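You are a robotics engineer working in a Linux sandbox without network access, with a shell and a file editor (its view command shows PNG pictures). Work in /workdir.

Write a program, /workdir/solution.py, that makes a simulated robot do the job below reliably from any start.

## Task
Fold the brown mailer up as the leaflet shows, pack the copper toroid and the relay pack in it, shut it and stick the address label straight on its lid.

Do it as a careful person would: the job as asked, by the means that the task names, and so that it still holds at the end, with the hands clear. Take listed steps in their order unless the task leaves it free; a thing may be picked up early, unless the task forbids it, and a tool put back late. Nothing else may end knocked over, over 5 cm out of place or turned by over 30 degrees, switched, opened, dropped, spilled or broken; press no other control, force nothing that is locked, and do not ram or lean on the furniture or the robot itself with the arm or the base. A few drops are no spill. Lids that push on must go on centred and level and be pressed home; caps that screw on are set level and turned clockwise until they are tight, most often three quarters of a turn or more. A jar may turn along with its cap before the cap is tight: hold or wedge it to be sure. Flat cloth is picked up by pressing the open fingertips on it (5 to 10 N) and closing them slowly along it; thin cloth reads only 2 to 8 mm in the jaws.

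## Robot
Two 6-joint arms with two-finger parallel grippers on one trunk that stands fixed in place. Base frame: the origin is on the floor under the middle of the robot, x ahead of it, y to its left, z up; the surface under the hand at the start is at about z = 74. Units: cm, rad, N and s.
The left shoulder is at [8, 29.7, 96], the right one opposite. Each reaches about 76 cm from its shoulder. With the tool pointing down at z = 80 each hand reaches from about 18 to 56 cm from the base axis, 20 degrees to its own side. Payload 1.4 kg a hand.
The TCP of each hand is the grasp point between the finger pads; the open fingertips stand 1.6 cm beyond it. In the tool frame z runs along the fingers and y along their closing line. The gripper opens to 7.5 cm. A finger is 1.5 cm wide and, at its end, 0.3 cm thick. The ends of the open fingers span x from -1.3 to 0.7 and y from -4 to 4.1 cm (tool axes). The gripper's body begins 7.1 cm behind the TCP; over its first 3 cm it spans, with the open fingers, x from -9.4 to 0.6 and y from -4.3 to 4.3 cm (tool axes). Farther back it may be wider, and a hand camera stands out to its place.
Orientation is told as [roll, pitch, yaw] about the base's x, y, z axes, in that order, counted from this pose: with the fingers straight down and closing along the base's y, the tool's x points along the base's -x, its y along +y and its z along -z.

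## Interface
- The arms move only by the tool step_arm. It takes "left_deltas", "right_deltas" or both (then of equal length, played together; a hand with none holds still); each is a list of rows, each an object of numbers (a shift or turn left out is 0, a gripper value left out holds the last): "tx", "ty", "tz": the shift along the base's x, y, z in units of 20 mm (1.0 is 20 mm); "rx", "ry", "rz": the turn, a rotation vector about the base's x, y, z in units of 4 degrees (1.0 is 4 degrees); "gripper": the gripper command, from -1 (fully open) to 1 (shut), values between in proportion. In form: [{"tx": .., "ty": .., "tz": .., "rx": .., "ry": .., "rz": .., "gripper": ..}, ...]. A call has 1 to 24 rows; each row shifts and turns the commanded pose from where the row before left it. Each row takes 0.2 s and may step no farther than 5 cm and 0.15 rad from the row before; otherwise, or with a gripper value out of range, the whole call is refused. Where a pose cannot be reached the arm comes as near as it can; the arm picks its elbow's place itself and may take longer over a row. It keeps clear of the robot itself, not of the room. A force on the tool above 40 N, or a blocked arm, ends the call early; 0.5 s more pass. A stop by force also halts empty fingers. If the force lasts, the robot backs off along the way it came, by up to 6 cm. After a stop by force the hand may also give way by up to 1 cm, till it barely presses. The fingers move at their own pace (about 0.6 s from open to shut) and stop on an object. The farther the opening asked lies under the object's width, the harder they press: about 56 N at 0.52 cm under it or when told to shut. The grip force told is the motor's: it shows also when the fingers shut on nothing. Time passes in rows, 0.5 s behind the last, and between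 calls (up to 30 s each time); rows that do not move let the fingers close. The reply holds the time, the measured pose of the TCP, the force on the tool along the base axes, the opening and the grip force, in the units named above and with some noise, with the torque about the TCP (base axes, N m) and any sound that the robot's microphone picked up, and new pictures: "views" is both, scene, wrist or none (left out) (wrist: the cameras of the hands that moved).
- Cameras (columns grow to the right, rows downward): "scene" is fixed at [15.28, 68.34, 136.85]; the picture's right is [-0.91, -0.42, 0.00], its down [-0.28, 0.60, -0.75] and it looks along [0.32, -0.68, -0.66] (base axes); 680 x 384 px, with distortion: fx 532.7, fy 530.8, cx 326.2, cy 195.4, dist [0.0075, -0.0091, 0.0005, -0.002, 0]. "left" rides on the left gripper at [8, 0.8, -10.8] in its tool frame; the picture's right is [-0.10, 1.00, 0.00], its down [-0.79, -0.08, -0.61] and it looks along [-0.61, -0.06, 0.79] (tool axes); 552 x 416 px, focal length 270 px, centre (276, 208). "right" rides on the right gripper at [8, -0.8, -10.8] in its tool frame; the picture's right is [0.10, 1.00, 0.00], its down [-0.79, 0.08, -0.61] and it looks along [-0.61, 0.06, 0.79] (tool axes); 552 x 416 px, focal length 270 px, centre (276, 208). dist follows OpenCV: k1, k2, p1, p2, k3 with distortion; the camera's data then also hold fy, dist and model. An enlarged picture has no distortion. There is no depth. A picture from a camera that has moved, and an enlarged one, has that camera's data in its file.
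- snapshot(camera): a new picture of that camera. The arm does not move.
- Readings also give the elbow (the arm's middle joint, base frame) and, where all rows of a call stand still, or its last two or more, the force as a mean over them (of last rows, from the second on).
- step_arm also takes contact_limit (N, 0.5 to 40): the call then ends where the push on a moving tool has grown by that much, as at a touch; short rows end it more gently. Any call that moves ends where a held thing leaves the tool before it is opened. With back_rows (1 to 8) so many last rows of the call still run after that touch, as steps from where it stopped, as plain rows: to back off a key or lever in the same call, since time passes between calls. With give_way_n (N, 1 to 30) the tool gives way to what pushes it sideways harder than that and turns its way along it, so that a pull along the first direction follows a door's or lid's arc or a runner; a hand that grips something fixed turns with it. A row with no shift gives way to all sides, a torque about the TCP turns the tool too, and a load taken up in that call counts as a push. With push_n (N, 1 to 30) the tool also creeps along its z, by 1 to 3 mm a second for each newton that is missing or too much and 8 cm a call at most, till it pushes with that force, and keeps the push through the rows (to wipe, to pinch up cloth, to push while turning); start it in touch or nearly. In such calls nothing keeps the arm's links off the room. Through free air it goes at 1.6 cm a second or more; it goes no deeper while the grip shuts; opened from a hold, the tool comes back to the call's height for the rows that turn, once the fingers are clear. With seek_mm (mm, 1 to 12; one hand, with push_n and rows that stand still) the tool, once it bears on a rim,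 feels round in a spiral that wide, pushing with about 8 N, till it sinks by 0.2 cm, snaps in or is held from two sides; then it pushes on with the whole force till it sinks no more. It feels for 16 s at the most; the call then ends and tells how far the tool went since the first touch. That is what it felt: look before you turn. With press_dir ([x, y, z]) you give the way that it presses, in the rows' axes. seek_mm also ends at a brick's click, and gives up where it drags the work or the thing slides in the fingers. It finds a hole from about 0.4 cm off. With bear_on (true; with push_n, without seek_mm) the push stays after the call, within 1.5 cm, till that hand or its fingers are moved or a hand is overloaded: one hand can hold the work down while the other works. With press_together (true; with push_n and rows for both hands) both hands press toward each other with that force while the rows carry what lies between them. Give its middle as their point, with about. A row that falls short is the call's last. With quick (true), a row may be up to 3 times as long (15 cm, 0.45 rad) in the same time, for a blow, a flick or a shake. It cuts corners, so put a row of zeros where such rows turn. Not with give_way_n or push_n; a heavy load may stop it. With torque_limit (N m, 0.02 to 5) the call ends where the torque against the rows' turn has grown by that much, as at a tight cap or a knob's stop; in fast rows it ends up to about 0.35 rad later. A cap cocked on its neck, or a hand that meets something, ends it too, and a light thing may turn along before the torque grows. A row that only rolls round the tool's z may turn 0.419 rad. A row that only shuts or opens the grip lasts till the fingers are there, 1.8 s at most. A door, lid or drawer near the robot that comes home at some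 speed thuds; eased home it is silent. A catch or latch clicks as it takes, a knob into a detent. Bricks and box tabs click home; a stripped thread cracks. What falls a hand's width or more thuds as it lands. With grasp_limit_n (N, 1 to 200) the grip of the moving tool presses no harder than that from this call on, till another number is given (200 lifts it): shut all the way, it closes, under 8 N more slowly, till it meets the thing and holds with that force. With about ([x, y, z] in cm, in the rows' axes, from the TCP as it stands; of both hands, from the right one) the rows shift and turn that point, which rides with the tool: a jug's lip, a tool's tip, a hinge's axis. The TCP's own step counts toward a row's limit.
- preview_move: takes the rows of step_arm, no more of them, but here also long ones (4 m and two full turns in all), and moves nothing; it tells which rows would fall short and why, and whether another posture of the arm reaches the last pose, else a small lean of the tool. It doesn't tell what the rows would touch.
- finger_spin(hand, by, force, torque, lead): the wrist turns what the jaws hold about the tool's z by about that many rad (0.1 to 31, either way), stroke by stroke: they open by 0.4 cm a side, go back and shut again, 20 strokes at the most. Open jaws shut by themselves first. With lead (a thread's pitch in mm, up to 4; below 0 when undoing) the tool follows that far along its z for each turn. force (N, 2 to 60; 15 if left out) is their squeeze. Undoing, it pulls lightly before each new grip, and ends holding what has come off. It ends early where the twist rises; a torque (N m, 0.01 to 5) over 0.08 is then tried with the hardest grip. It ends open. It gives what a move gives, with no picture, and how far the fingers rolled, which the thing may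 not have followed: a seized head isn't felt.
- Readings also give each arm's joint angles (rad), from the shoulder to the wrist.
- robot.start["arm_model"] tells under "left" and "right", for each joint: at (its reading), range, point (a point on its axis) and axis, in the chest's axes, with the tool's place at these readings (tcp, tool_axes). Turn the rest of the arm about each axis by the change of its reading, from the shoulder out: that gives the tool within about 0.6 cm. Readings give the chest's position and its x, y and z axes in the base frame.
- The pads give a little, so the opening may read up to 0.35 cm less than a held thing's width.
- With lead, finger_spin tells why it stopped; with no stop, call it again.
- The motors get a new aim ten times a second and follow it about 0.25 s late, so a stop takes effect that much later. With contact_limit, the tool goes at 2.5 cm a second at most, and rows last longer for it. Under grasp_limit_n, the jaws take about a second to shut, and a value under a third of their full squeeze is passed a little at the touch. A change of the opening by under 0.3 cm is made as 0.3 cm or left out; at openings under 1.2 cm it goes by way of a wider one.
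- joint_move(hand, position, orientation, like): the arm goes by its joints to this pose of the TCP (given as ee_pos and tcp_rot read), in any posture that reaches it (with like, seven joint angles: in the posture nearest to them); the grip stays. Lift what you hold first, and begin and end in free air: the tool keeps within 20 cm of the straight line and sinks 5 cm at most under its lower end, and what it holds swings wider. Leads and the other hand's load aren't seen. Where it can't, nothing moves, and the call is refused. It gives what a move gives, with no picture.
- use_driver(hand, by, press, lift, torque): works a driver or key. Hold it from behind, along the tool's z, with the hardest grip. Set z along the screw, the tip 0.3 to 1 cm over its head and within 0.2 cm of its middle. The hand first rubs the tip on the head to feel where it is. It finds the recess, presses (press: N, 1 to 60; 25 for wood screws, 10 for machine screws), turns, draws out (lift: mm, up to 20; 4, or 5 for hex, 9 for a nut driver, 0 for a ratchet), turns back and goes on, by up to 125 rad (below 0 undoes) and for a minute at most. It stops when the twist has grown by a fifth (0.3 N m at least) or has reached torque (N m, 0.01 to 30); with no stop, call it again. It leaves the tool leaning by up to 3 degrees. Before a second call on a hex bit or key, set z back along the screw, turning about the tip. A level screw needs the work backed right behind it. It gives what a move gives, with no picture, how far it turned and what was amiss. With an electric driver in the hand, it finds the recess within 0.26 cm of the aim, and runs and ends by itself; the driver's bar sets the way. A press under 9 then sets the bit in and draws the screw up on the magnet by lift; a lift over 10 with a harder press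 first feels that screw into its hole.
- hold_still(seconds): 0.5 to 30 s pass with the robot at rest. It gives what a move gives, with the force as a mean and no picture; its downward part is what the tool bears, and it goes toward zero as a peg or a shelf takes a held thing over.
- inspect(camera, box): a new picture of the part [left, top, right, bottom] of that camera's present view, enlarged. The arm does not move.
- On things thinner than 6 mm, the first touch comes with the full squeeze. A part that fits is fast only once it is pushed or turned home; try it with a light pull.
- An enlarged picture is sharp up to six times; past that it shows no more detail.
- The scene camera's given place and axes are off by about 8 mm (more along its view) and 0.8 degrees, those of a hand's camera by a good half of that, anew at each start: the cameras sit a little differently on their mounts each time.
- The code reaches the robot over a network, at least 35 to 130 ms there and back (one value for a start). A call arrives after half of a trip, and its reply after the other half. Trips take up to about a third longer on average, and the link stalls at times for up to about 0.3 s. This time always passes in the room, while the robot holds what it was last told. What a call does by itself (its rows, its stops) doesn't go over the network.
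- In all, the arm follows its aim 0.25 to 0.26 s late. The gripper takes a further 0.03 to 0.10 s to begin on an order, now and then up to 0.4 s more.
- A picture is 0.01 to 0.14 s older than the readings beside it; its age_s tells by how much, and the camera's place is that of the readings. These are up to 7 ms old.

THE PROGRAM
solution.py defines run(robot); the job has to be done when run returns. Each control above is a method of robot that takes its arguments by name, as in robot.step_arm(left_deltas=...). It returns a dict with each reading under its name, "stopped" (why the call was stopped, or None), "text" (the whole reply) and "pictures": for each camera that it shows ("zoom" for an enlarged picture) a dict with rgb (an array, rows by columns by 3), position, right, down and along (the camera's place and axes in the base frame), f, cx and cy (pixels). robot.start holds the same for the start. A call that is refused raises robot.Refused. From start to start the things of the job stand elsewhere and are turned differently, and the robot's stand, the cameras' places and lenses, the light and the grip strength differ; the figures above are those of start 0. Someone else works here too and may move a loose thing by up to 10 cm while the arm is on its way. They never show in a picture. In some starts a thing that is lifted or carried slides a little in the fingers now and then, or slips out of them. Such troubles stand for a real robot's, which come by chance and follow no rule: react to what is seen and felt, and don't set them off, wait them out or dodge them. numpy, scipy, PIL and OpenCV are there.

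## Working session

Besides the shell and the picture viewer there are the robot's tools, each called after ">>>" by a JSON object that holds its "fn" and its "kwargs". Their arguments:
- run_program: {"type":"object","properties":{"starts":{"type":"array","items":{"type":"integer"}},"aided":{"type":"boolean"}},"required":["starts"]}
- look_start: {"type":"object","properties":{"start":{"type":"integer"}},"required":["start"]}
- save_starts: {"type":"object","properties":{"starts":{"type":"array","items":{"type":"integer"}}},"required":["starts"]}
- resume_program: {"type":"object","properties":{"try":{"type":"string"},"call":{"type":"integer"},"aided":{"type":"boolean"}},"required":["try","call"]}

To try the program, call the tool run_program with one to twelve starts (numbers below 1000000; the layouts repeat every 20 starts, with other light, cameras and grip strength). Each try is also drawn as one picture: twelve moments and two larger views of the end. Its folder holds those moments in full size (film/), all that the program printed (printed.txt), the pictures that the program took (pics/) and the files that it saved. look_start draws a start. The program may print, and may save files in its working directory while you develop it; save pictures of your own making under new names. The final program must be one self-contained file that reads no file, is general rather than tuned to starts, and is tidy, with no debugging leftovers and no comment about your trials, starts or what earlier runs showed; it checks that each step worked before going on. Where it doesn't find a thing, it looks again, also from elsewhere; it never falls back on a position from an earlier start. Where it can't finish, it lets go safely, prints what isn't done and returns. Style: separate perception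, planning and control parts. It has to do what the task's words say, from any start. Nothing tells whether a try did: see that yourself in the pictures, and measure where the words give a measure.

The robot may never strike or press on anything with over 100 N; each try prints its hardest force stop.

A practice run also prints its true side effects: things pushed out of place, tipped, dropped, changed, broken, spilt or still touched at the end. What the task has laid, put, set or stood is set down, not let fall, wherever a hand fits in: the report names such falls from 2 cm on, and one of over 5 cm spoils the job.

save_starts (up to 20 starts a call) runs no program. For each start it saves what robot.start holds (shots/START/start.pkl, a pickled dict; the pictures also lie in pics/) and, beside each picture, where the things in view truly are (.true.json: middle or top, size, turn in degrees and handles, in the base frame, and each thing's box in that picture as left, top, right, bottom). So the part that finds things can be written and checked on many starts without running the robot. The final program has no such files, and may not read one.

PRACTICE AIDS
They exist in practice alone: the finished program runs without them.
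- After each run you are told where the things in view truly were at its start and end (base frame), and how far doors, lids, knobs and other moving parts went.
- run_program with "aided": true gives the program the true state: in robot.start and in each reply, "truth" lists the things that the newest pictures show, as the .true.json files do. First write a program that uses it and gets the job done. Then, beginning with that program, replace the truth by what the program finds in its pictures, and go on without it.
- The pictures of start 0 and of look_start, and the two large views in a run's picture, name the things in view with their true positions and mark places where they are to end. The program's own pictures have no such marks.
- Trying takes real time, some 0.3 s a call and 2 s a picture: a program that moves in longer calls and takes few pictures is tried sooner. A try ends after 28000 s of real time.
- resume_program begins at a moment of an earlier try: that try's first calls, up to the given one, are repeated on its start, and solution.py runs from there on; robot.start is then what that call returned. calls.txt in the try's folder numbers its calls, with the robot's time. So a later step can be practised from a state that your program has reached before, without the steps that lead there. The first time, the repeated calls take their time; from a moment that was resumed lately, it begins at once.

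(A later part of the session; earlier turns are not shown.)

```bash
cd /workdir && wc -l src/* && cat src/36_pushes.py
```

```text
   182 src/00_head.py
    98 src/10_mailer.py
   210 src/20_belief.py
   228 src/21_survey.py
   221 src/22_tracking.py
   144 src/30_reach.py
   118 src/32_routes.py
   210 src/35_strokes.py
   374 src/36_pushes.py
   196 src/37_places.py
   261 src/38_things.py
   266 src/40_control.py
   203 src/45_watching.py
   358 src/50_folding.py
   183 src/55_things.py
   264 src/60_job.py
  3516 total
def _finger_surface():
    """Points over the finger on the tool's +y side, with the jaws shut."""
    points = []
    for back in np.r_[np.arange(0, 3, 0.25), np.arange(3, 7.3, 0.5)]:
        low, high, thickness = finger_section(back)
        points += [(x, y, TIP - back) for x in np.linspace(low, high, 3 + int(2 * (high - low))) for y in (0, thickness)]
    return np.array(points)


FINGER_SURFACE = _finger_surface()


def leaning(side, back, camera):
    """Tool axes with the wrist so many degrees toward the mailer's right and toward its front."""
    return aimed(Z + X * math.tan(rad(side)) - Y * math.tan(rad(back)), camera)


class Stage:
    """A moment of a push: hinge angles (degrees), the fingertip's spot on the panel, the tool's axes, the force,
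    how far the finger stays off the panel, and the opening."""

    def __init__(self, angles, spot, axes, force=0.0, off=0.0, width=0.0):
        self.angles, self.spot, self.axes, self.force, self.off, self.width = angles, vec(*spot), axes, force, off, width

    def toward(self, other, share):
        mix = lambda a, b: a + (b - a) * share
        return Stage({name: mix(angle, other.angles[name]) for name, angle in self.angles.items()},
                     mix(self.spot, other.spot), blend(pose(rotation=self.axes), pose(rotation=other.axes), share)[:3, :3],
                     mix(self.force, other.force), mix(self.off, other.off), mix(self.width, other.width))


class Push:
    """Turns panels by pushing on the outside of one of them with a finger, while the other hand holds the mailer."""

    GAIN, CORRECTIONS = 1.2, 2  # N for each cm that the finger trails, and how often that is made up at a stage

    def __init__(self, hand, panel, angles, stages, returns, holds, finger=0, touched=(), reach_in=4.5):
        """`returns` are the stages on the way back; `finger` picks one of the open fingers by its side of the tool;
        `touched` are further panels that the fingers may touch; `holds` gives the other hand's choices for a frame."""
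        self.hand, self.panel, self.rest, self.stages, self.returns = hand, panel, angles, stages, returns
        self.holds, self.finger, self.touched, self.hold, self.reach_in = holds, finger, [panel, *touched], None, reach_in

    def tip(self, stage):
        return vec(0, self.finger * stage.width / 2, TIP)

    def angles(self, stage):
        return {**self.rest, **{name: rad(angle) for name, angle in stage.angles.items()}}

    def normal(self, stage):
        return panel_poses(self.angles(stage))[self.panel][:3, 2]

    def step(self, stage, more=np.zeros(3)):
        """The step at which the finger lies against the panel, by its tip or by its face."""
        panel = panel_poses(self.angles(stage))[self.panel]
        tool = placed(stage.axes, apply(panel, vec(*stage.spot, 0)), self.tip(stage))
        sides = [self.finger] if stage.width else (-1, 1)
        surface = np.vstack([(FINGER_SURFACE + Y * stage.width / 2) * [1, side, 1] for side in sides])
        local = apply(inv(panel) @ tool, surface)
        through = np.where(inside_polygon(PANELS[self.panel][3], local), local[:, 2], -np.inf)
        first = np.argmax(through)
        return Step(pose(-panel[:3, 2] * (through[first] + stage.off)) @ tool, stage.width,
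                    panel[:3, :3] @ self.force(stage) + more, surface[first])

    def force(self, stage):
        """The finger's force, in the axes of the flat blank."""
        return stage.force * Z

    def between(self, a, b, stride=0.9):
        """The stages after a up to b, one for each row."""
        stages = (a, a.toward(b, 0.5), b)
        tools = [self.step(stage).target for stage in stages]
        tips = [apply(tool, self.tip(stage)) for tool, stage in zip(tools, stages)]
        count = math.ceil(max(np.linalg.norm(np.diff(tips, axis=0), axis=1).sum() / stride, gap(tools[0], tools[2])[1] / 0.07, 1))
        return [a.toward(b, (i + 1) / count) for i in range(count)]

    def drawn_back(self, stage, share=1.0):
        return self.step(stage).target @ pose(-Z * self.reach_in * share)

    def fits(self, room, frame, _):
        """Whether both hands have room with the mailer in this frame; chooses the holding hand's pose."""
        stages = self.stages[:1] + [a.toward(b, share) for a, b in zip(self.stages, self.stages[1:]) for share in (0.5, 1)]
        stroke = [self.step(stage) for stage in stages]
        ends = [Step(self.drawn_back(stage), stage.width) for stage in (self.stages[0], self.returns[-1])]
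        if not room.allows(self.hand, [step.within(frame) for step in stroke + ends], None):
            return False
        states = [self.angles(stage) for stage in stages]
        others = [name for name in PANEL_NAMES if name not in self.touched]
        for state, step in zip(states, stroke):
            postures = room.postures(self.hand, frame @ step.target, step.width)
            if (card_gap(postures, standing_card(frame, [state], self.touched), slice(None)) < 0.2
                    or card_gap(postures, standing_card(frame, [state], others), slice(FINGER_BALLS, None)) < 0.3):
                return False
        if self.holds is None:
            return True
        self.hold = choose_hold(room, OTHER[self.hand], frame, self.holds(frame), stroke + ends,
                                states + [self.angles(self.returns[-1])])
        return self.hold is not None


class Swing(Push):
    """Turns a panel that is gripped by its faces; the stages give the tool's axes in the flat blank."""

    def step(self, stage, more=np.zeros(3)):
        panel = panel_poses(self.angles(stage))[self.panel]
        return Step(panel @ placed(stage.axes, vec(*stage.spot, CARD / 2), (0, 0, TIP)), stage.width, more)

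    def nearest_stage(self, tool):
        course = (stage for a, b in zip(self.stages[1:], self.stages[2:]) for stage in self.between(a, b))
        return min(course, key=lambda stage: gap(self.step(stage).target, tool)[0])


def pressing(hand, points):
    return lambda frame: presses(hand, points, frame)


def among(holds):
    return lambda _: holds


def card_gap(postures, card, balls):
    """Least distance from some of a hand's balls to these points of card."""
    return (cKDTree(card).query(postures.centres[balls])[0] - postures.radii[balls]).min() if len(card) else np.inf


def back_wall_pushes(angles, end, hands=HANDS, hold=None):
    """The ways to lift the back wall over by the side edge of the tuck; a hold may be given that the other hand keeps."""
    start = deg(angles["back"])
    for lean, back, turn in ((48, 20, 0), (48, 35, 0), (48, 28, 25), (48, 35, 25), (48, 42, 0), (40, 28, 0)):
        for hand in hands:
            s = SIDES[hand]
            stage = lambda wall, force, off=0.0: Stage(
                {"back": wall, "lid": 9 * force, "tuck": 2 * force}, (5.6 * s, 21),
                leaning(s * lean, np.interp(wall, [20, 80], [back, 0]), heading(rad(s * turn - 90))), force, off)
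            stages = [stage(start, 0, np.interp(start, [12, 19], [0.3, 1.5]))]
            stages += [stage(wall, 0.9) for wall in np.linspace(start + 12, end, max(2, math.ceil((end - start) / 30)))]
            anchors = [(-u * s, v) for u, v in ((12, -2.5), (13.5, -2.5), (16.5, -2.5), (13.5, 1), (16.5, 2))]
            yield Push(hand, "tuck", {**angles, "tilt": 0.0}, stages, [stage(0.56 * end, 0, 0.8)],
                       among([hold]) if hold else pressing(OTHER[hand], anchors))


class BaseTilt:
    """Starts the crease of the flat back wall: one hand presses that wall down, the other tilts the base up by the front wall
    and then goes under the tuck. On the way down it draws the tuck out from under whatever stands behind it."""

    SET = 20  # degrees that the crease keeps

    def __init__(self, grip, tilt, end):
        self.hand, self.grip, self.tilt, self.end = grip.hand, grip, tilt, end
        self.lowering = grip.lifting([24, 24, 24, 21, 18, 15, 12, 9, 6, 3, 0], [0.8, 1.6, 2.4, 2.4, 2.2, 1.8, 1.3, 0.8, 0.4, 0.1, 0])
        self.hold = self.push = None

    def fits(self, room, frame, angles):
        holder, tilts = OTHER[self.hand], np.linspace(0, self.tilt, 4)
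        stroke = [Step(self.grip.approach, self.grip.width)] + self.grip.lifting(tilts)
        held = [Step(self.grip.first, self.grip.width), Step(self.grip.tool, self.grip.width), Step(self.grip.tool, force=self.grip.force)]
        if not room.allows(self.hand, [step.within(frame) for step in stroke + held + self.lowering[2::2]], None):
            return False
        states = [{**angles, "front": rad(89), "tilt": tilt, "back": tilt} for tilt in rad(tilts)]
        spots = [(u * SIDES[holder], 6.3) for u in (6.5, 10.5)]
        self.hold = choose_hold(room, holder, frame, presses(holder, spots, frame), stroke, states)
        if self.hold is None:
            return False
        self.push = fitting(room, frame, back_wall_pushes({**angles, "back": rad(self.SET)}, self.end, [self.hand]), angles)
        return self.push is not None

    def push_at(self, room, frame, angles):
        """The push for the back wall as it really stands."""
        return fitting(room, frame, back_wall_pushes(angles, self.end, [self.hand], self.push.hold), angles) or self.push


def base_tilts(angles):
    grips = [FrontGrip(hand, angles, *grip) for grip in ((4.4, 38), (3.4, 48, 3.3), (2.6, 57, 3.7)) for hand in HANDS]
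    return [BaseTilt(grip, tilt, end) for end in (132, 100) for tilt in (56, 50) for grip in grips]


def front_wall_raisings(hands, angles):
    """The ways to fold the front wall over, and before that to raise it if it is too flat to get behind."""
    return [Together(front_folds()) if angles["front"] > rad(15) else Together(front_folds(), pinches(hands))]


def back_wall_uprightings(angles):
    """The ways to hold the back wall against its ears' stop, so that it stays nearly upright."""
    for push in back_wall_pushes(angles, 97):
        push.returns[0].angles["back"] = 84
        yield push


def wall_creases(angles):
    """The ways to press the raised back wall as far over as it goes, so that it will stay upright."""
    for lean, back, u in ((52, -14, 0), (58, -14, 0), (52, -20, 2)):
        for hand, s in SIDES.items():
            stage = lambda wall, force, off=0.0: Stage({"back": wall, "lid": 3 * force}, (u * s, 13.2),
                                                       leaning(s * lean, np.interp(wall, [75, 105, 145], [back, 0, 8]), -Y), force, off)
            stages = [stage(deg(angles["back"]), 0, 1.5), stage(105, 0.6), stage(130, 1.2), stage(143, 3.5)]
            yield Push(hand, "lid", angles, stages, [stage(110, 0), stage(84, 0, 1)],
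                       pressing(OTHER[hand], [(-u * s, -2.5) for u in (12, 13.5, 16.5)]), touched=["tuck"])


def back_ear_pushes(side, angles, end=152):
    """The ways to sweep an ear of the back wall round until it nearly lies on that wall."""
    name, s = side + " back ear", SIDES[side]
    start = deg(angles[name])
    for lean, back, turn in ((55, 46, 100), (53, 40, 90)):
        axes = leaning(s * lean, back, s * heading(rad(-s * turn)))
        stage = lambda ear, force, off=0.0: Stage({name: ear, "back": np.interp(ear, [60, 150], [91, 72])},
                                                  (11.6 * s, HALF_WIDTH + np.interp(ear, [0, 156], [2.4, 1.9])), axes, force, off)
        stages = [stage(start, 0, 1.6)] + [stage(ear, np.interp(ear, [30, 90], [2.2, 1.5]))
                                           for ear in np.linspace(start + 25, end, math.ceil((end - start) / 32))]
        yield Push(side, name, {**angles, "front": rad(89)}, stages, [stage(120, 0), stage(88, 0, 0.7)],
                   among(front_grips(OTHER[side], angles)))


def front_ear_swings(side, angles):
    """The ways to grip an ear of the front wall from above and turn it round."""
    name, s = side + " front ear", SIDES[side]
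    for end, slant, start in ((160, 0, 20), (156, 8, 24), (160, 0, 32)):
        axes = aimed(-Y - s * X * math.tan(rad(slant)), -s * X)
        stage = lambda ear, width=0: Stage({name: ear}, (11.5 * s, -7.1), axes, 0, 0, width)
        start = max(start, deg(angles[name]))
        yield Swing(side, name, angles, [stage(start, 5), stage(start), stage(90), stage(end)], [stage(94), stage(94, 2.5)],
                    pressing(OTHER[side], [(-u * s, v) for u, v in ((5, 0), (12, 0), (13.5, -2.5))]), touched=["front"])


def roll_pushes(side, angles):
    """The ways to raise a side wall and curl its strip over the ears, ending with a finger on either side of it."""
    s = SIDES[side]
    names = [side + part for part in (" outer", " top", " inner")]
    for back in (31, 36, 25):
        def stage(wall, top, inner, reach, lean, force, width=0.0):
            return Stage(dict(zip(names, (wall, top, inner))), (s * (15.11 + reach), np.interp(wall, [15, 70], [-2.5, 0])),
                         leaning(s * lean, np.interp(wall, [20, 90], [5, back]), -Y), force, 0, width)
        stages = [stage(5, 4, 3, 4.4, 52, 0), stage(15, 12, 6, 4.2, 48, 0.7), stage(40, 22, 10, 3.6, 32, 0.7),
                  stage(65, 22, 10, 3.6, 15, 0.7), stage(88, 24, 10, 3.6, 5, 0.8), stage(92, 48, 12, 3.6, 0, 1.6, 3.0),
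                  stage(91, 76, 12, 3.8, 0, 1.6, 5.8), stage(90, 96, 20, 4.0, 0, 1.6, 5.2),
                  stage(90, 96, 48, 4.2, 0, 1.6, 3.8), stage(90, 90, 70, 4.2, 0, 1.6, 2.4)]
        yield Push(side, names[2], {**angles, "front": rad(89)}, stages, stages[-1:], among(front_grips(OTHER[side], angles)), s,
                   names[:2] + [side + " front ear", side + " back ear"])


def rolls(sides, angles):
    return (push for side in sides for push in roll_pushes(side, angles))


def across(side, slant):
    """Tool axes for gripping a panel by its faces, with the wrist toward the blank's back and so far to one side."""
    return aimed(Y * math.cos(rad(slant)) + SIDES[side] * X * math.sin(rad(slant)), SIDES[side] * X - Y)


def tuck_grips(hand, angles, then):
    """Holds on the flat tuck's side edge, which take the lid from some hinge angles to others."""
    flats = [placed(across(hand, slant), vec(5.6 * SIDES[hand], 20.8, CARD / 2), (0, 0, TIP)) for slant in (79, 85)]
    return [Grip(panel_poses(then)["tuck"] @ flat, ("tuck",), panel_poses(angles)["tuck"] @ flat, 1, 3.4) for flat in flats]


def leaned(angles, lean):
    """The hinge angles once the lid has been taken to a slope in degrees, with the back wall giving its share."""
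    wall = angles["back"] + 0.35 * (rad(lean) - slope(angles, "lid"))
    return {**angles, "back": wall, "lid": rad(lean) - wall}


def swing(hand, name, angles, spot, axes, course, holds):
    """Grips a panel and takes it through a course of slopes for the lid and angles for itself; the last is its rest."""
    def stage(state, width=0):
        lid = leaned(angles, state[0])
        return Stage({"back": deg(lid["back"]), "lid": deg(lid["lid"]), name: state[1]}, spot, axes, 0, 0, width)
    return Swing(hand, name, angles, [stage(course[0], 5.5)] + [stage(state) for state in course[:-1]],
                 [stage(course[-1]), stage(course[-1], 2.5)], among(holds), touched=["lid", "tuck", hand + " wing"])


def wing_swings(side, angles):
    """The ways to crease a wing while the other hand holds the lid upright, with the tuck bent out of the way."""
    name, held = side + " wing", {**angles, "tuck": angles["tuck"] - rad(11)}
    for end in (152, 148, 143):
        course = [(88, angle) for angle in (deg(angles[name]), 75, end, 92)]
        for slant in (35, 32):
            yield swing(side, name, held, (11.7 * SIDES[side], 15.3), across(side, slant), course,
                        tuck_grips(OTHER[side], angles, leaned(held, 88)))


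def tuck_swings(angles):
    """The ways to crease the tuck, while the other hand tilts the mailer back to bring the turn within the wrist's range."""
    for tilt in (20, 24, 28, 32):
        for slant in (60, 50, 72):
            for hand, s in SIDES.items():
                stage = lambda tuck, share, width=0: Stage({"tilt": tilt * share, "lid": -4 * share, "tuck": tuck}, (5.7 * s, 21.1),
                                                           across(hand, slant), 0, 0, width)
                start, grips = deg(angles["tuck"]), [FrontGrip(OTHER[hand], angles, 2.6, low, 3.7, 3.2) for low in (59, 55)]
                yield Swing(hand, "tuck", angles, [stage(start, 0, 5), stage(start, 0), stage(max(start, 45), 0.7), stage(109, 1)],
                            [stage(75, 0.5), stage(60, 0), stage(60, 0, 2)], among(grips),
                            touched=["lid", hand + " wing"], reach_in=3.6)


def lid_presses(hand, frame, spot, force):
    """Ways to press on the level lid."""
    return presses(hand, [spot], frame, HEIGHT + CARD, force, ("lid", "tuck", *WINGS))


def lid_press(room, frame, spot, force, hands=HANDS):
    """The first hand and hold with room for pressing on a spot of the lid, or None."""
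    return next(((hand, hold) for hand in hands for hold in lid_presses(hand, frame, spot, force)
                 if room.allows(hand, [Step(hold.tool, 0, hold.force).within(frame)], None)), None)


class FrontStop:
    """A finger before the front wall, for the mailer to lean on."""

    width, touched = 0.0, ("front",)

    def __init__(self, axes, along):
        self.tool = placed(axes, vec(along, 0.25 - HALF_WIDTH, 2.6), tip_corner(axes, Y))
        self.force, self.approach = Y * 0.01, pose(vec(0, -2, 2)) @ self.tool

    def taking(self):
        return [Step(pose(vec(0, -y, z)) @ self.tool) for y, z in ((2, 1), (1.8, 0), (1.2, 0), (0.6, 0), (0, 0))]

    def loosening(self):
        return []

    def leaving(self):
        return [Step(pose(vec(0, -y, z)) @ self.tool) for y, z in ((0.6, 0), (1.4, 0.3), (2, 1), (2, 2))]


class Shutting:
    """Shuts the lid with one open hand: its front finger bends the tuck in, the other closes on the lid behind it,
    the wedge so held is led in behind the front wall, and the rear finger presses the lid down. The other hand keeps
    the mailer from sliding."""

    REACH, WIDE = 3.6, 5.6  # of the fingertips beyond the tuck's crease, and their opening at first

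    def __init__(self, hand, angles, side, first):
        """The wrist leans to the side throughout, and at first by so many degrees to the front."""
        self.hand, self.rest, self.hold = hand, angles, None
        self.upright = aimed(Z + SIDES[hand] * X * math.tan(rad(side)), SIDES[hand] * X)
        start, bent = vec(deg(angles["lid"]), deg(angles["tuck"]), first), vec(10, 100, -20)
        mixes = lambda a, b, count: np.linspace(a, b, count + 1)[1:]
        self.approach = raised(self.step("tuck", start[:2], first, self.WIDE).target, 2.5)
        self.bending = [Step(raised(self.approach, -down), self.WIDE) for down in (1, 1.8, 2.4)]
        self.bending += [self.step("tuck", row[:2], row[2], self.WIDE, row[3]) for row in mixes([*start, 0.8], [*bent, 2.5], 7)]
        self.bending += [self.step("tuck", row[:2], *row[2:], 2.5) for row in mixes([*bent, self.WIDE], [18, 102, *self.wedge(18, 102, self.REACH)], 4)]
        course = [*mixes([18, 102, self.REACH], [46, 110, 3.5], 8), (49, 114, 3.4), (52, 118, 3.2), (55, 120, 3), (58, 119, 2.8),
                  (62, 115, 2.6), (66, 110, 2.4)]
        self.leading = [self.step("lid", row[:2], *self.wedge(*row), 3, np.interp(row[0], [20, 60], [2.5, 1])) for row in course]
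        self.pressing = [self.step("lid", (lid, 90), lean, width, force) for lid, lean, width, force in (
            (68, 13, 3.9, 3.5), (70, 9, 4.3, 4), (72, 4, 4.8, 4), (74, 0, 5.5, 4.5), (76, 0, 6.4, 5), (79, 0, 6.4, 5), (83, 0, 6.4, 6),
            (87, 0, 6.4, 8), (90, 0, 6.4, 10), (90, 0, 6.4, 13), (90, 0, 6.4, 13))]

    def state(self, lid, tuck):
        return {**self.rest, "lid": rad(lid), "tuck": rad(tuck)}

    def wedge(self, lid, tuck, reach):
        """The wrist's lean and the opening with one fingertip on the lid and the other so far along the tuck."""
        _, back, up = self.REACH * -vec(0, -math.sin(rad(lid)), math.cos(rad(lid))) - reach * vec(0, -math.sin(rad(lid + tuck)), math.cos(rad(lid + tuck)))
        return deg(math.atan2(up, back)), math.hypot(back, up)

    def step(self, panel, state, lean, width, down=0.0, forward=0.0):
        """The step with a fingertip on the tuck or the lid, at these angles of the two; the wrist leans to the front."""
        way, axes = 1 if panel == "tuck" else -1, rot(X * rad(lean)) @ self.upright
        spot = vec(SIDES[self.hand], PANELS["tuck"][1][1] + way * self.REACH, 0)
        tip = vec(0.6, -way * np.sign(self.upright[1, 1]) * width / 2, TIP)
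        return Step(placed(axes, apply(panel_poses(self.state(*state))[panel], spot), tip), width, -Z * down - Y * forward, tip)

    def fits(self, room, frame, _):
        stroke = [Step(self.approach, self.WIDE)] + self.bending[::3] + self.leading[::-3] + self.pressing[::2]
        if not room.allows(self.hand, [step.within(frame) for step in stroke], None):
            return False
        s = -SIDES[self.hand]
        stops = [FrontStop(leaning(s * side, front, s * X + Y * turn), s * along)
                 for along in (0.5, 1.5, 2.5, 3.5) for side in (56, 64, 48) for front in (14, 24) for turn in (0, 0.5)]
        self.hold = choose_hold(room, OTHER[self.hand], frame, stops, stroke, [self.rest, self.state(46, 110)])
        return self.hold is not None


def shuttings(angles):
    return (Shutting(hand, angles, side, first) for first in (-8, 4) for side in (30, 40) for hand in HANDS)
```

```bash
cd /workdir && cat src/50_folding.py
```

```text
# ---------------------------------------------------------------- control: working on the card


class Bench:
    """Both hands at work on the mailer."""

    def __init__(self, rig, watcher):
        self.rig, self.belief, self.room, self.arms = rig, rig.belief, rig.room, rig.arms
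        self.watcher, self.holding = watcher, rig.belief.holding

    def play(self, frame, options=None, **paths):
        self.rig.play({hand: [step.within(frame) for step in path] for hand, path in paths.items()}, **options or {})

    def slide(self, plan):
        """Slides the mailer along a path under the fingertips, or between them."""
        off = lambda hand, k, distance: pose(plan.normals[hand][k] * distance) @ plan.tools[hand][k]
        step = lambda hand, k, share=1.0, way=np.zeros(3), more=0.0: Step(plan.tools[hand][k], force=share * plan.force(hand, k, way) + more)
        tips = lambda: np.array([apply(self.arms[hand].tool, FINGERTIP) for hand in HANDS]) * [1, 1, 0]
        self.rig.travel(dict.fromkeys(HANDS, 0), **{hand: off(hand, 0, 3) for hand in HANDS})
        self.rig.settle(*HANDS, within=0.25, tries=2)
        self.watcher.look(*HANDS)
        self.rig.play({hand: [Step(off(hand, 0, distance)) for distance in (2, 1.1, 0.5, 0.15)]
                       + [step(hand, 0, share) for share in (0.3, 0.65, 1, 1)] for hand in HANDS})
        held, more = apply(inv(self.belief.box), tips()), np.zeros((2, 3))
        self.rig.play({hand: [step(hand, k + 1, way=way) for k, way in enumerate(np.diff(tools[:, :3, 3], axis=0))]
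                       for hand, tools in plan.tools.items()})
        for _ in range(3):
            lags = apply(plan.path[-1], held) - tips()
            self.note("slid", "left", lags=lags[:, :2].ravel(), right=self.rig.reply["right_wrist_force"])
            if np.linalg.norm(lags, axis=1).max() < 0.6:
                break
            more = more * (np.sum(more * lags, 1, keepdims=True) > 0) + np.clip(lags, -0.8, 0.8)
            self.rig.play({hand: [step(hand, -1, way=lag, more=extra)] * 2 for hand, lag, extra in zip(HANDS, lags, more)})
        (u, v, _), (x, y, _) = held[1] - held[0], np.diff(tips(), axis=0)[0]
        turn = math.atan2(y, x) - math.atan2(v, u)
        self.belief.put(level(*(tips().mean(0) - rot(Z * turn) @ held.mean(0))[:2], turn), 0.8, 4)
        self.rig.play({hand: [step(hand, -1, share) for share in (0.55, 0)] + [Step(off(hand, -1, distance)) for distance in (0.5, 1.5, 3)]
                       for hand in HANDS})

    def carry(self, plan):
        """Slides the mailer along a path by its front wall."""
        hand, grip = plan.hand, plan.grip
        self.take_hold(hand, grip, **{OTHER[hand]: rest_pose(OTHER[hand])})
        self.rig.play({hand: [Step(frame @ grip.tool) for frame in plan.path[1:]]})
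        self.rig.settle(hand, within=0.2, tries=2)
        self.belief.put(plan.path[-1], 0.6, 3)
        self.holding[hand] = (plan.path[-1], grip)
        self.release(hand)

    def tip(self, hand, frame, own=(0, 0, TIP)):
        """Where a point of the tool is, in the mailer's frame."""
        return apply(inv(frame) @ self.arms[hand].tool, own)

    def stand_on(self, hand, frame, start, at, press):
        """Touches down gently; returns the press to ask for so that the force read comes to the wanted one."""
        gentle = press - 7
        self.play(frame, **{hand: touch_down(start, gentle, at)})
        return float(np.clip(press + gentle - self.rig.reply[hand + "_wrist_force"][2], gentle, press + 2))

    def pinch(self, plan, attempt):
        """Shuts the fingers of one hand on a panel's edge, from try to try a little differently, and raises it."""
        hand, name, other = plan.hand, plan.edge.name, OTHER[plan.hand]
        self.rig.travel({hand: OPEN}, **{hand: self.belief.box @ raised(plan.start(), 3.5), other: rest_pose(other)})
        self.watcher.look(hand)
        frame, angle = self.belief.box, self.belief.angles[name] * (self.belief.angles[name] > rad(4))
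        start, at = plan.start(angle, attempt), plan.standing if angle else plan.middle
        self.rig.go(speed=1, **{hand: frame @ raised(start, 0.7 + plan.edge.length * math.sin(angle))})
        self.rig.settle(hand, within=0.1)
        if angle:
            self.rig.go(speed=0.5, **{hand: frame @ raised(start, 0.7)})
        press = self.stand_on(hand, frame, start, at, plan.TRIES[attempt % len(plan.TRIES)][2])
        self.play(frame, plan.SQUEEZE, **{hand: [Step(start, 6.0, -Z * press, at)] * 5})
        path = plan.rolling(start, plan.FIRST_ROLL * np.arange(1, 5) / 4, press + 2)
        self.play(frame, plan.SQUEEZE, **{hand: path})
        self.note("catch", hand, attempt=attempt, press=press, squeeze=self.rig.reply[hand + "_finger_force"])
        if self.arms[hand].opening < plan.WIDTH + 0.4 or self.rig.reply[hand + "_finger_force"] < 4:
            self.open_pinch(hand, frame, path[-1])
            raise Trouble("the fingers did not catch the edge")
        path = plan.rolling(start, np.r_[plan.FIRST_ROLL, np.linspace(plan.FIRST_ROLL, plan.roll, 9)], press + 2)
        self.play(frame, plan.SQUEEZE, **{hand: path})
        self.rig.wait(10)
        self.note("rolled", hand)
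        self.open_pinch(hand, frame, path[-1])
        self.belief.expect(name, deg(angle) + 11, 8)

    def open_pinch(self, hand, frame, last):
        self.play(frame, **{hand: [Step(last.target, width, last.force * share, last.at)
                                   for width, share in ((last.width, 0.6), (OPEN, 0.5), (OPEN, 0.4), (OPEN, 0))]})
        self.play(frame, dict(grasp_limit_n=200), **{hand: [Step(raised(last.target, z)) for z in (0.5, 1.5, 3)]})
        self.belief.nudged(0.5, 2)

    def fold_over(self, plan, end=143, dwell=8):
        """Pushes a raised panel over to an angle, so that its crease takes a set."""
        hand, holder, edge, frame = plan.hand, OTHER[plan.hand], plan.edge, self.belief.box
        start = self.belief.angles[edge.name]
        depth = min(plan.DEPTH, edge.length * math.sin(start) - 0.3)
        self.rig.travel(dict.fromkeys(HANDS, 0), **{hand: frame @ plan.tool(start, -1.5, 1.0), holder: frame @ plan.hold.approach})
        path = [Step(plan.tool(start, depth * k, beyond)) for k, beyond in ((0, 0.9), (1, 0.9), (1, 0.7), (1, 0.4), (1, 0.1))]
        path += [Step(plan.tool(start, depth), force=-edge.out * push) for push in (1.5, 3)]
        self.play(frame, **{hand: path, holder: plan.hold.taking()})
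        self.holding[holder] = (frame, plan.hold)
        angles = np.r_[np.arange(deg(start) + 5, 55, 5), np.arange(max(60, deg(start) + 5), end, 9), end]
        extra = 0.0
        for part in np.split(angles, np.searchsorted(angles, [65, 100, 130])):
            path = [Step(plan.tool(rad(a), np.interp(a, [45, 85], [depth, plan.DEPTH])),
                         force=edge.direction(rad(a + 90)) * edge.moment / (edge.length - plan.DEPTH)
                         - edge.out * (np.interp(a, [30, 70], [3, 0]) + extra * math.sin(rad(a))) - Z * np.interp(a, [140, 175], [0, 5]))
                    for a in part]
            if path:
                self.play(frame, **{hand: path})
                lag = self.tip(hand, frame, plan.corner) - apply(path[-1].target, plan.corner)
                extra += 1.5 * (lag @ edge.out) * (part[-1] > 80)
                self.note("at", hand, angle=part[-1], lag=lag)
        self.rig.wait(dwell)
        path = [Step(plan.tool(rad(a), plan.DEPTH)) for a in np.arange(end - 14, 75, -14)]
        self.play(frame, **{hand: path + [Step(pose(edge.out * 0.5 * k + Z * 0.9 * k) @ path[-1].target) for k in (1, 2, 3)]})
        self.belief.nudged(0.2, 1)
        self.belief.expect(edge.name, 0.56 * end, 7)

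    def take_hold(self, holder, hold, widths=None, hinges=(), **goals):
        """Brings the holding hand to its hold, unless it is there already; the other hand goes to its goal.
        The named hinges are measured on the way."""
        widths = dict(widths or {})
        there = holder in self.holding and gap(self.holding[holder][1].tool, hold.tool)[0] < 0.1
        self.release(*goals, *[] if there else [holder])
        if not there:
            widths[holder], goals[holder] = hold.width, self.belief.box @ hold.approach
        if goals:
            self.rig.travel(widths, **goals)
        if not there:
            self.rig.settle(holder, within=0.15, tries=2)
            self.watcher.look(holder, hinges=hinges)
            self.take_down(holder, hold)
        if OTHER[holder] in widths:
            self.rig.settle(OTHER[holder], within=0.25, tries=2)
            self.watcher.look(OTHER[holder])

    def take_down(self, holder, hold):
        """Takes the holding hand from its approach to its hold."""
        self.holding[holder] = (self.belief.box, hold)
        self.play(self.belief.box, **{holder: hold.taking()})
        self.belief.nudged(0.2, 1.5)
        self.note("held", holder)
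        if isinstance(hold, Grip) and self.arms[holder].opening < 0.1:
            raise Trouble(f"the holding hand missed the {hold.touched[0]}")
        if isinstance(hold, FrontGrip):
            self.belief.expect("front", 89, 2)

    def release(self, *hands):
        """Takes these hands off the mailer, if they hold it."""
        held = {hand: self.holding.pop(hand) for hand in hands if hand in self.holding}
        for part in (lambda hold: hold.loosening(), lambda hold: hold.leaving()):
            paths = {hand: [step.within(frame) for step in part(hold)] for hand, (frame, hold) in held.items() if part(hold)}
            if paths:
                self.rig.withdraw(paths)
        for _, hold in held.values():
            if isinstance(hold, FrontGrip) and not self.watcher.locked:
                self.belief.expect("front", deg(hold.wall), 4)

    def reach_in(self, plan):
        first = plan.stages[0]
        self.play(self.belief.box, **{plan.hand: [Step(plan.drawn_back(first, share)) for share in (0.75, 0.5, 0.3, 0.15, 0, 0)]})

    def push(self, plan, dwell=0):
        first = plan.stages[0]
        self.take_hold(OTHER[plan.hand], plan.hold, {plan.hand: first.width}, **{plan.hand: self.belief.box @ plan.drawn_back(first)})
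        self.reach_in(plan)
        self.sweep(plan)
        self.come_back(plan, plan.stages[-1], dwell)

    def swing(self, plan, dwell):
        """Creases a panel by gripping it and turning it about its hinge."""
        hand, (first, gripped) = plan.hand, plan.stages[:2]
        self.take_hold(OTHER[hand], plan.hold, {hand: first.width}, **{hand: self.belief.box @ plan.drawn_back(first)})
        self.reach_in(plan)
        self.play(self.belief.box, **{hand: [plan.step(gripped)] * 4})
        self.note("gripped", hand)
        if self.arms[hand].opening < 0.1:
            raise Trouble(f"the fingers missed the {plan.panel}")
        try:
            self.sweep(plan, 1, feedback=plan.panel in WINGS)
        except Trouble:
            self.come_back(plan, plan.nearest_stage(inv(self.belief.box) @ self.arms[hand].tool))
            raise
        self.come_back(plan, plan.stages[-1], dwell)
        self.release(OTHER[hand])
        self.belief.nudged(0.5, 2)

    def roll(self, plan):
        """Raises a side wall, rolls its strip over the ears and presses the tab home."""
        side, holder, s = plan.hand, OTHER[plan.hand], SIDES[plan.hand]
        axes = plan.stages[0].axes
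        under = lambda out, height=0.0: placed(axes, vec(s * (19.2 + out), -2.6, 0.9 + height), tip_corner(axes, -Z))
        self.take_hold(holder, plan.hold, {side: 0}, **{side: self.belief.box @ under(3.5, 2)})
        frame, grip = self.belief.box, self.holding[holder][1]
        own = lambda steps: [step.within(inv(frame) @ self.holding[holder][0]) for step in steps]
        self.play(frame, **{holder: own(grip.rocking((1.5, 3.5, 5.5, 7.5, 9, 9))),
                            side: [Step(under(3.5, height)) for height in (1.5, 1, 0.6, 0.3, 0.1, 0)]})
        self.rig.settle(*HANDS, within=0.15, tries=2)
        self.play(frame, **{side: [Step(under(out)) for out in (2.6, 1.7, 0.8, 0)]})
        self.note("under", side)
        self.play(frame, **{holder: own(grip.rocking((7.5, 5.5, 3.5, 1.5, 0)) + [Step(grip.tool, force=grip.force)]),
                            side: [plan.step(stage) for stage in plan.between(*plan.stages[:2], 0.7)]})
        self.sweep(plan, 1, feedback=False)
        self.note("curled", side)
        self.belief.nudged(0.4, 1.5)
        self.seat_tab(side, frame, plan.stages[-1].axes)
        for part in ("outer", "top", "inner", "front ear", "back ear"):
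            self.belief.expect(f"{side} {part}", 89.5, 1)
            self.watcher.locked.add(f"{side} {part}")
        self.belief.expect("front", 88, 3)

    def seat_tab(self, side, frame, axes):
        """Squeezes a rolled wall and strokes it downward until its tab clicks."""
        astride, clicks = lambda z: placed(axes, vec(SIDES[side] * 8.4, 0, z), (0, 0, TIP)), self.rig.clicks
        self.play(frame, **{side: [Step(astride(1.6), 1.7)] * 2 + [Step(astride(1.9), 0)] * 4})
        for squeeze in (6, 7.5, 10, 12):
            self.play(frame, dict(grasp_limit_n=squeeze), **{side: [Step(astride(1.9), 0)] * 6})
            self.note("light", side)
            if self.arms[side].opening < 0.6:
                break
            self.play(frame, **{side: [Step(astride(z), 0, -Z * squeeze * k) for z, k in ((1.6, 0.3), (1.3, 0.6), (1, 0.9), (0.7, 1.2), (0.7, 1.2))]})
            self.note("stroked", side)
            self.play(frame, dict(grasp_limit_n=200), **{side: [Step(astride(1.2), 0)] + [Step(astride(1.2), 1.6)] * 3})
            if self.rig.clicks > clicks:
                break
            self.play(frame, **{side: [Step(astride(1.9), 1.6)] * 2 + [Step(astride(1.9), 0)] * 4})
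        self.rig.withdraw({side: [Step(frame @ astride(1.4) @ pose(-Z * back), 3) for back in (0, 0, 1, 3, 5, 7)]}, grasp_limit_n=200)
        if self.rig.clicks == clicks:
            raise Trouble(f"the {side} wall's tab did not click")

    def shut(self, plan):
        """Leads the creased tuck in behind the front wall and presses the lid down."""
        hand, holder = plan.hand, OTHER[plan.hand]
        self.take_hold(holder, plan.hold, {hand: plan.WIDE}, **{hand: self.belief.box @ plan.approach})
        frame = self.belief.box
        try:
            self.play(frame, **{hand: plan.bending})
            self.note("wedged", hand)
            self.keep_to(hand, frame, plan.leading)
            self.note("led", hand)
            self.play(frame, **{hand: plan.pressing})
            self.note("pressed", hand)
            if self.tip(hand, frame, plan.pressing[-1].at)[2] > HEIGHT + 1.1:
                raise Trouble("the lid did not go down")
            self.rig.wait(30)
            for name in ("lid", "tuck", *WINGS):
                self.belief.expect(name, 90, 3)
        finally:
            self.belief.nudged(0.5, 2)
            last = self.arms[hand].goal
            self.rig.withdraw({hand: [Step(last, force=-Z * press) for press in (4, 0)] + [Step(raised(last, z), OPEN) for z in (0.5, 1.5, 3)]})
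            self.rig.rise(hand, TABLE_Z + 19)

    def press_lid(self, hand, hold):
        """Holds the lid down until its crease has taken a set."""
        self.rig.travel({hand: 0}, **{hand: self.belief.box @ raised(hold.tool, 4.5), OTHER[hand]: rest_pose(OTHER[hand])})
        self.play(self.belief.box, **{hand: [Step(raised(hold.tool, z), force=-Z * 3) for z in (3.5, 2.7, 2, 1.5)] + hold.taking()})
        self.rig.wait(30)
        self.note("pressed", hand)
        self.play(self.belief.box, **{hand: hold.leaving()})
        self.belief.expect("lid", 87, 4)

    def keep_to(self, hand, frame, path):
        """Plays a path bit by bit, pushing the harder the farther the fingers trail it."""
        more, way = np.zeros(3), unit(apply(path[-1].target, path[-1].at) - apply(path[0].target, path[0].at))
        for first in range(0, len(path), 2):
            part = path[first:first + 2]
            for _ in range(4):
                self.play(frame, **{hand: [Step(step.target, step.width, step.force + more, step.at) for step in part]})
                part = part[-1:]
                lag = apply(part[0].target, part[0].at) - self.tip(hand, frame, part[0].at)
                more = more + Push.GAIN * lag
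                if np.linalg.norm(lag) < 0.25:
                    break
            self.note("kept", hand, lag=lag, more=more)
            if lag @ way > 0.9:
                raise Trouble("something is in the hand's way")

    def tilt_base(self, plan):
        """Creases the flat back wall so far that a finger gets under the tuck, and lifts it over; one hand always holds the base."""
        hand, holder = plan.hand, OTHER[plan.hand]
        self.take_hold(hand, plan.grip, {holder: 0}, **{holder: self.belief.box @ plan.hold.approach})
        frame, grip = self.holding[hand]
        self.take_down(holder, plan.hold)
        self.play(frame, **{hand: grip.lifting(np.linspace(0, plan.tilt, 14)[1:])})
        self.rig.wait(8)
        self.note("tilted", hand)
        if self.arms[hand].opening < 0.1:
            raise Trouble("the front wall slipped from the fingers")
        self.play(frame, **{hand: grip.lifting(np.linspace(plan.tilt, 24, 7)[1:])})
        self.release(holder)
        self.play(frame, **{hand: plan.lowering + [Step(grip.tool, force=grip.force)] * 2})
        self.belief.expect("back", plan.SET, 6)
        self.belief.nudged(0.4, 2)
        self.take_hold(holder, plan.push.hold, hinges=["back"])
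        self.note("handed", holder)
        if self.belief.angles["back"] < rad(15):
            raise Trouble("the back wall has not risen")
        self.push(plan.push_at(self.room, self.belief.box, self.belief.angles))

    def act(self, plan, stages, more=np.zeros(3), then=()):
        """Takes the working hand through these stages of a push, and the holding hand along if it has to tilt the mailer."""
        paths = {plan.hand: [step.within(self.belief.box) for step in [plan.step(stage, more) for stage in stages] + list(then)]}
        if "tilt" in stages[0].angles:
            frame, grip = self.holding[OTHER[plan.hand]]
            paths[OTHER[plan.hand]] = [step.within(frame) for step in grip.lifting([stage.angles["tilt"] for stage in stages])]
        self.rig.play(paths)

    def sweep(self, plan, first=0, feedback=True):
        """Carries out a push from one of its stages on; the holding hand stays down."""
        hand, frame = plan.hand, self.belief.box
        more = np.zeros(3)
        for a, b in zip(plan.stages[first:], plan.stages[first + 1:]):
            stages = plan.between(a, b)
            for _ in range(1 + plan.CORRECTIONS):
                self.act(plan, stages, more)
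                lag = apply(plan.step(b).target, plan.tip(b)) - self.tip(hand, frame, plan.tip(b))
                more, stages = more + plan.GAIN * feedback * lag, [b]
                more *= min(1.0, 5 / (np.linalg.norm(more) + 1e-9))
                if (abs(lag @ plan.normal(b)) < 0.45 and np.linalg.norm(lag) < 0.8) or not feedback:
                    break
            self.note("at", hand, angles=np.array(list(b.angles.values())), lag=lag, more=more)
            if feedback and np.linalg.norm(lag) > 2:
                raise Trouble(f"the finger slipped on the {plan.panel}")

    def come_back(self, plan, stage, dwell=0):
        """Lets the crease take its set, and follows the panel back from a stage."""
        hand, frame = plan.hand, self.belief.box
        if dwell:
            self.rig.wait(dwell)
        self.note("pushed", hand)
        stages = [stage] + plan.returns
        self.act(plan, [stage for a, b in zip(stages, stages[1:]) for stage in plan.between(a, b, 2.0)])
        self.play(frame, **{hand: [Step(plan.drawn_back(stages[-1], share)) for share in (0, 0.2, 0.5, 1)]})
        self.belief.nudged(0.2, 1)
        for name, angle in stages[-1].angles.items():
            if name in HINGES and abs(rad(angle) - self.belief.angles[name]) > rad(3):
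                self.belief.expect(name, angle, 8)

    def back_off(self):
        """After trouble: lets go of whatever the hands hold or press on, and draws them back."""
        card = cKDTree(apply(self.belief.box, mailer_points(self.belief.angles)))
        for hand in sorted(HANDS, key=lambda hand: hand in self.holding):
            arm = self.arms[hand]
            try:
                if hand in self.holding:
                    self.release(hand)
                elif card.query(apply(arm.tool, FINGERTIP))[0] < 3 or apply(arm.tool, FINGERTIP)[2] < TABLE_Z + 3:
                    width = min(max(arm.opening + 1.5, 2.5), OPEN)
                    self.rig.play({hand: [Step(arm.tool @ pose(-Z * back), width) for back in (0, 0.3, 1, 2.5, 4, 5.5)]}, grasp_limit_n=200)
                self.rig.grip(hand, arm.width)
            except Trouble:
                self.rig.reset_command(hand)
        self.belief.nudged(0.8, 4)

    def note(self, *_, **__):
        pass
```

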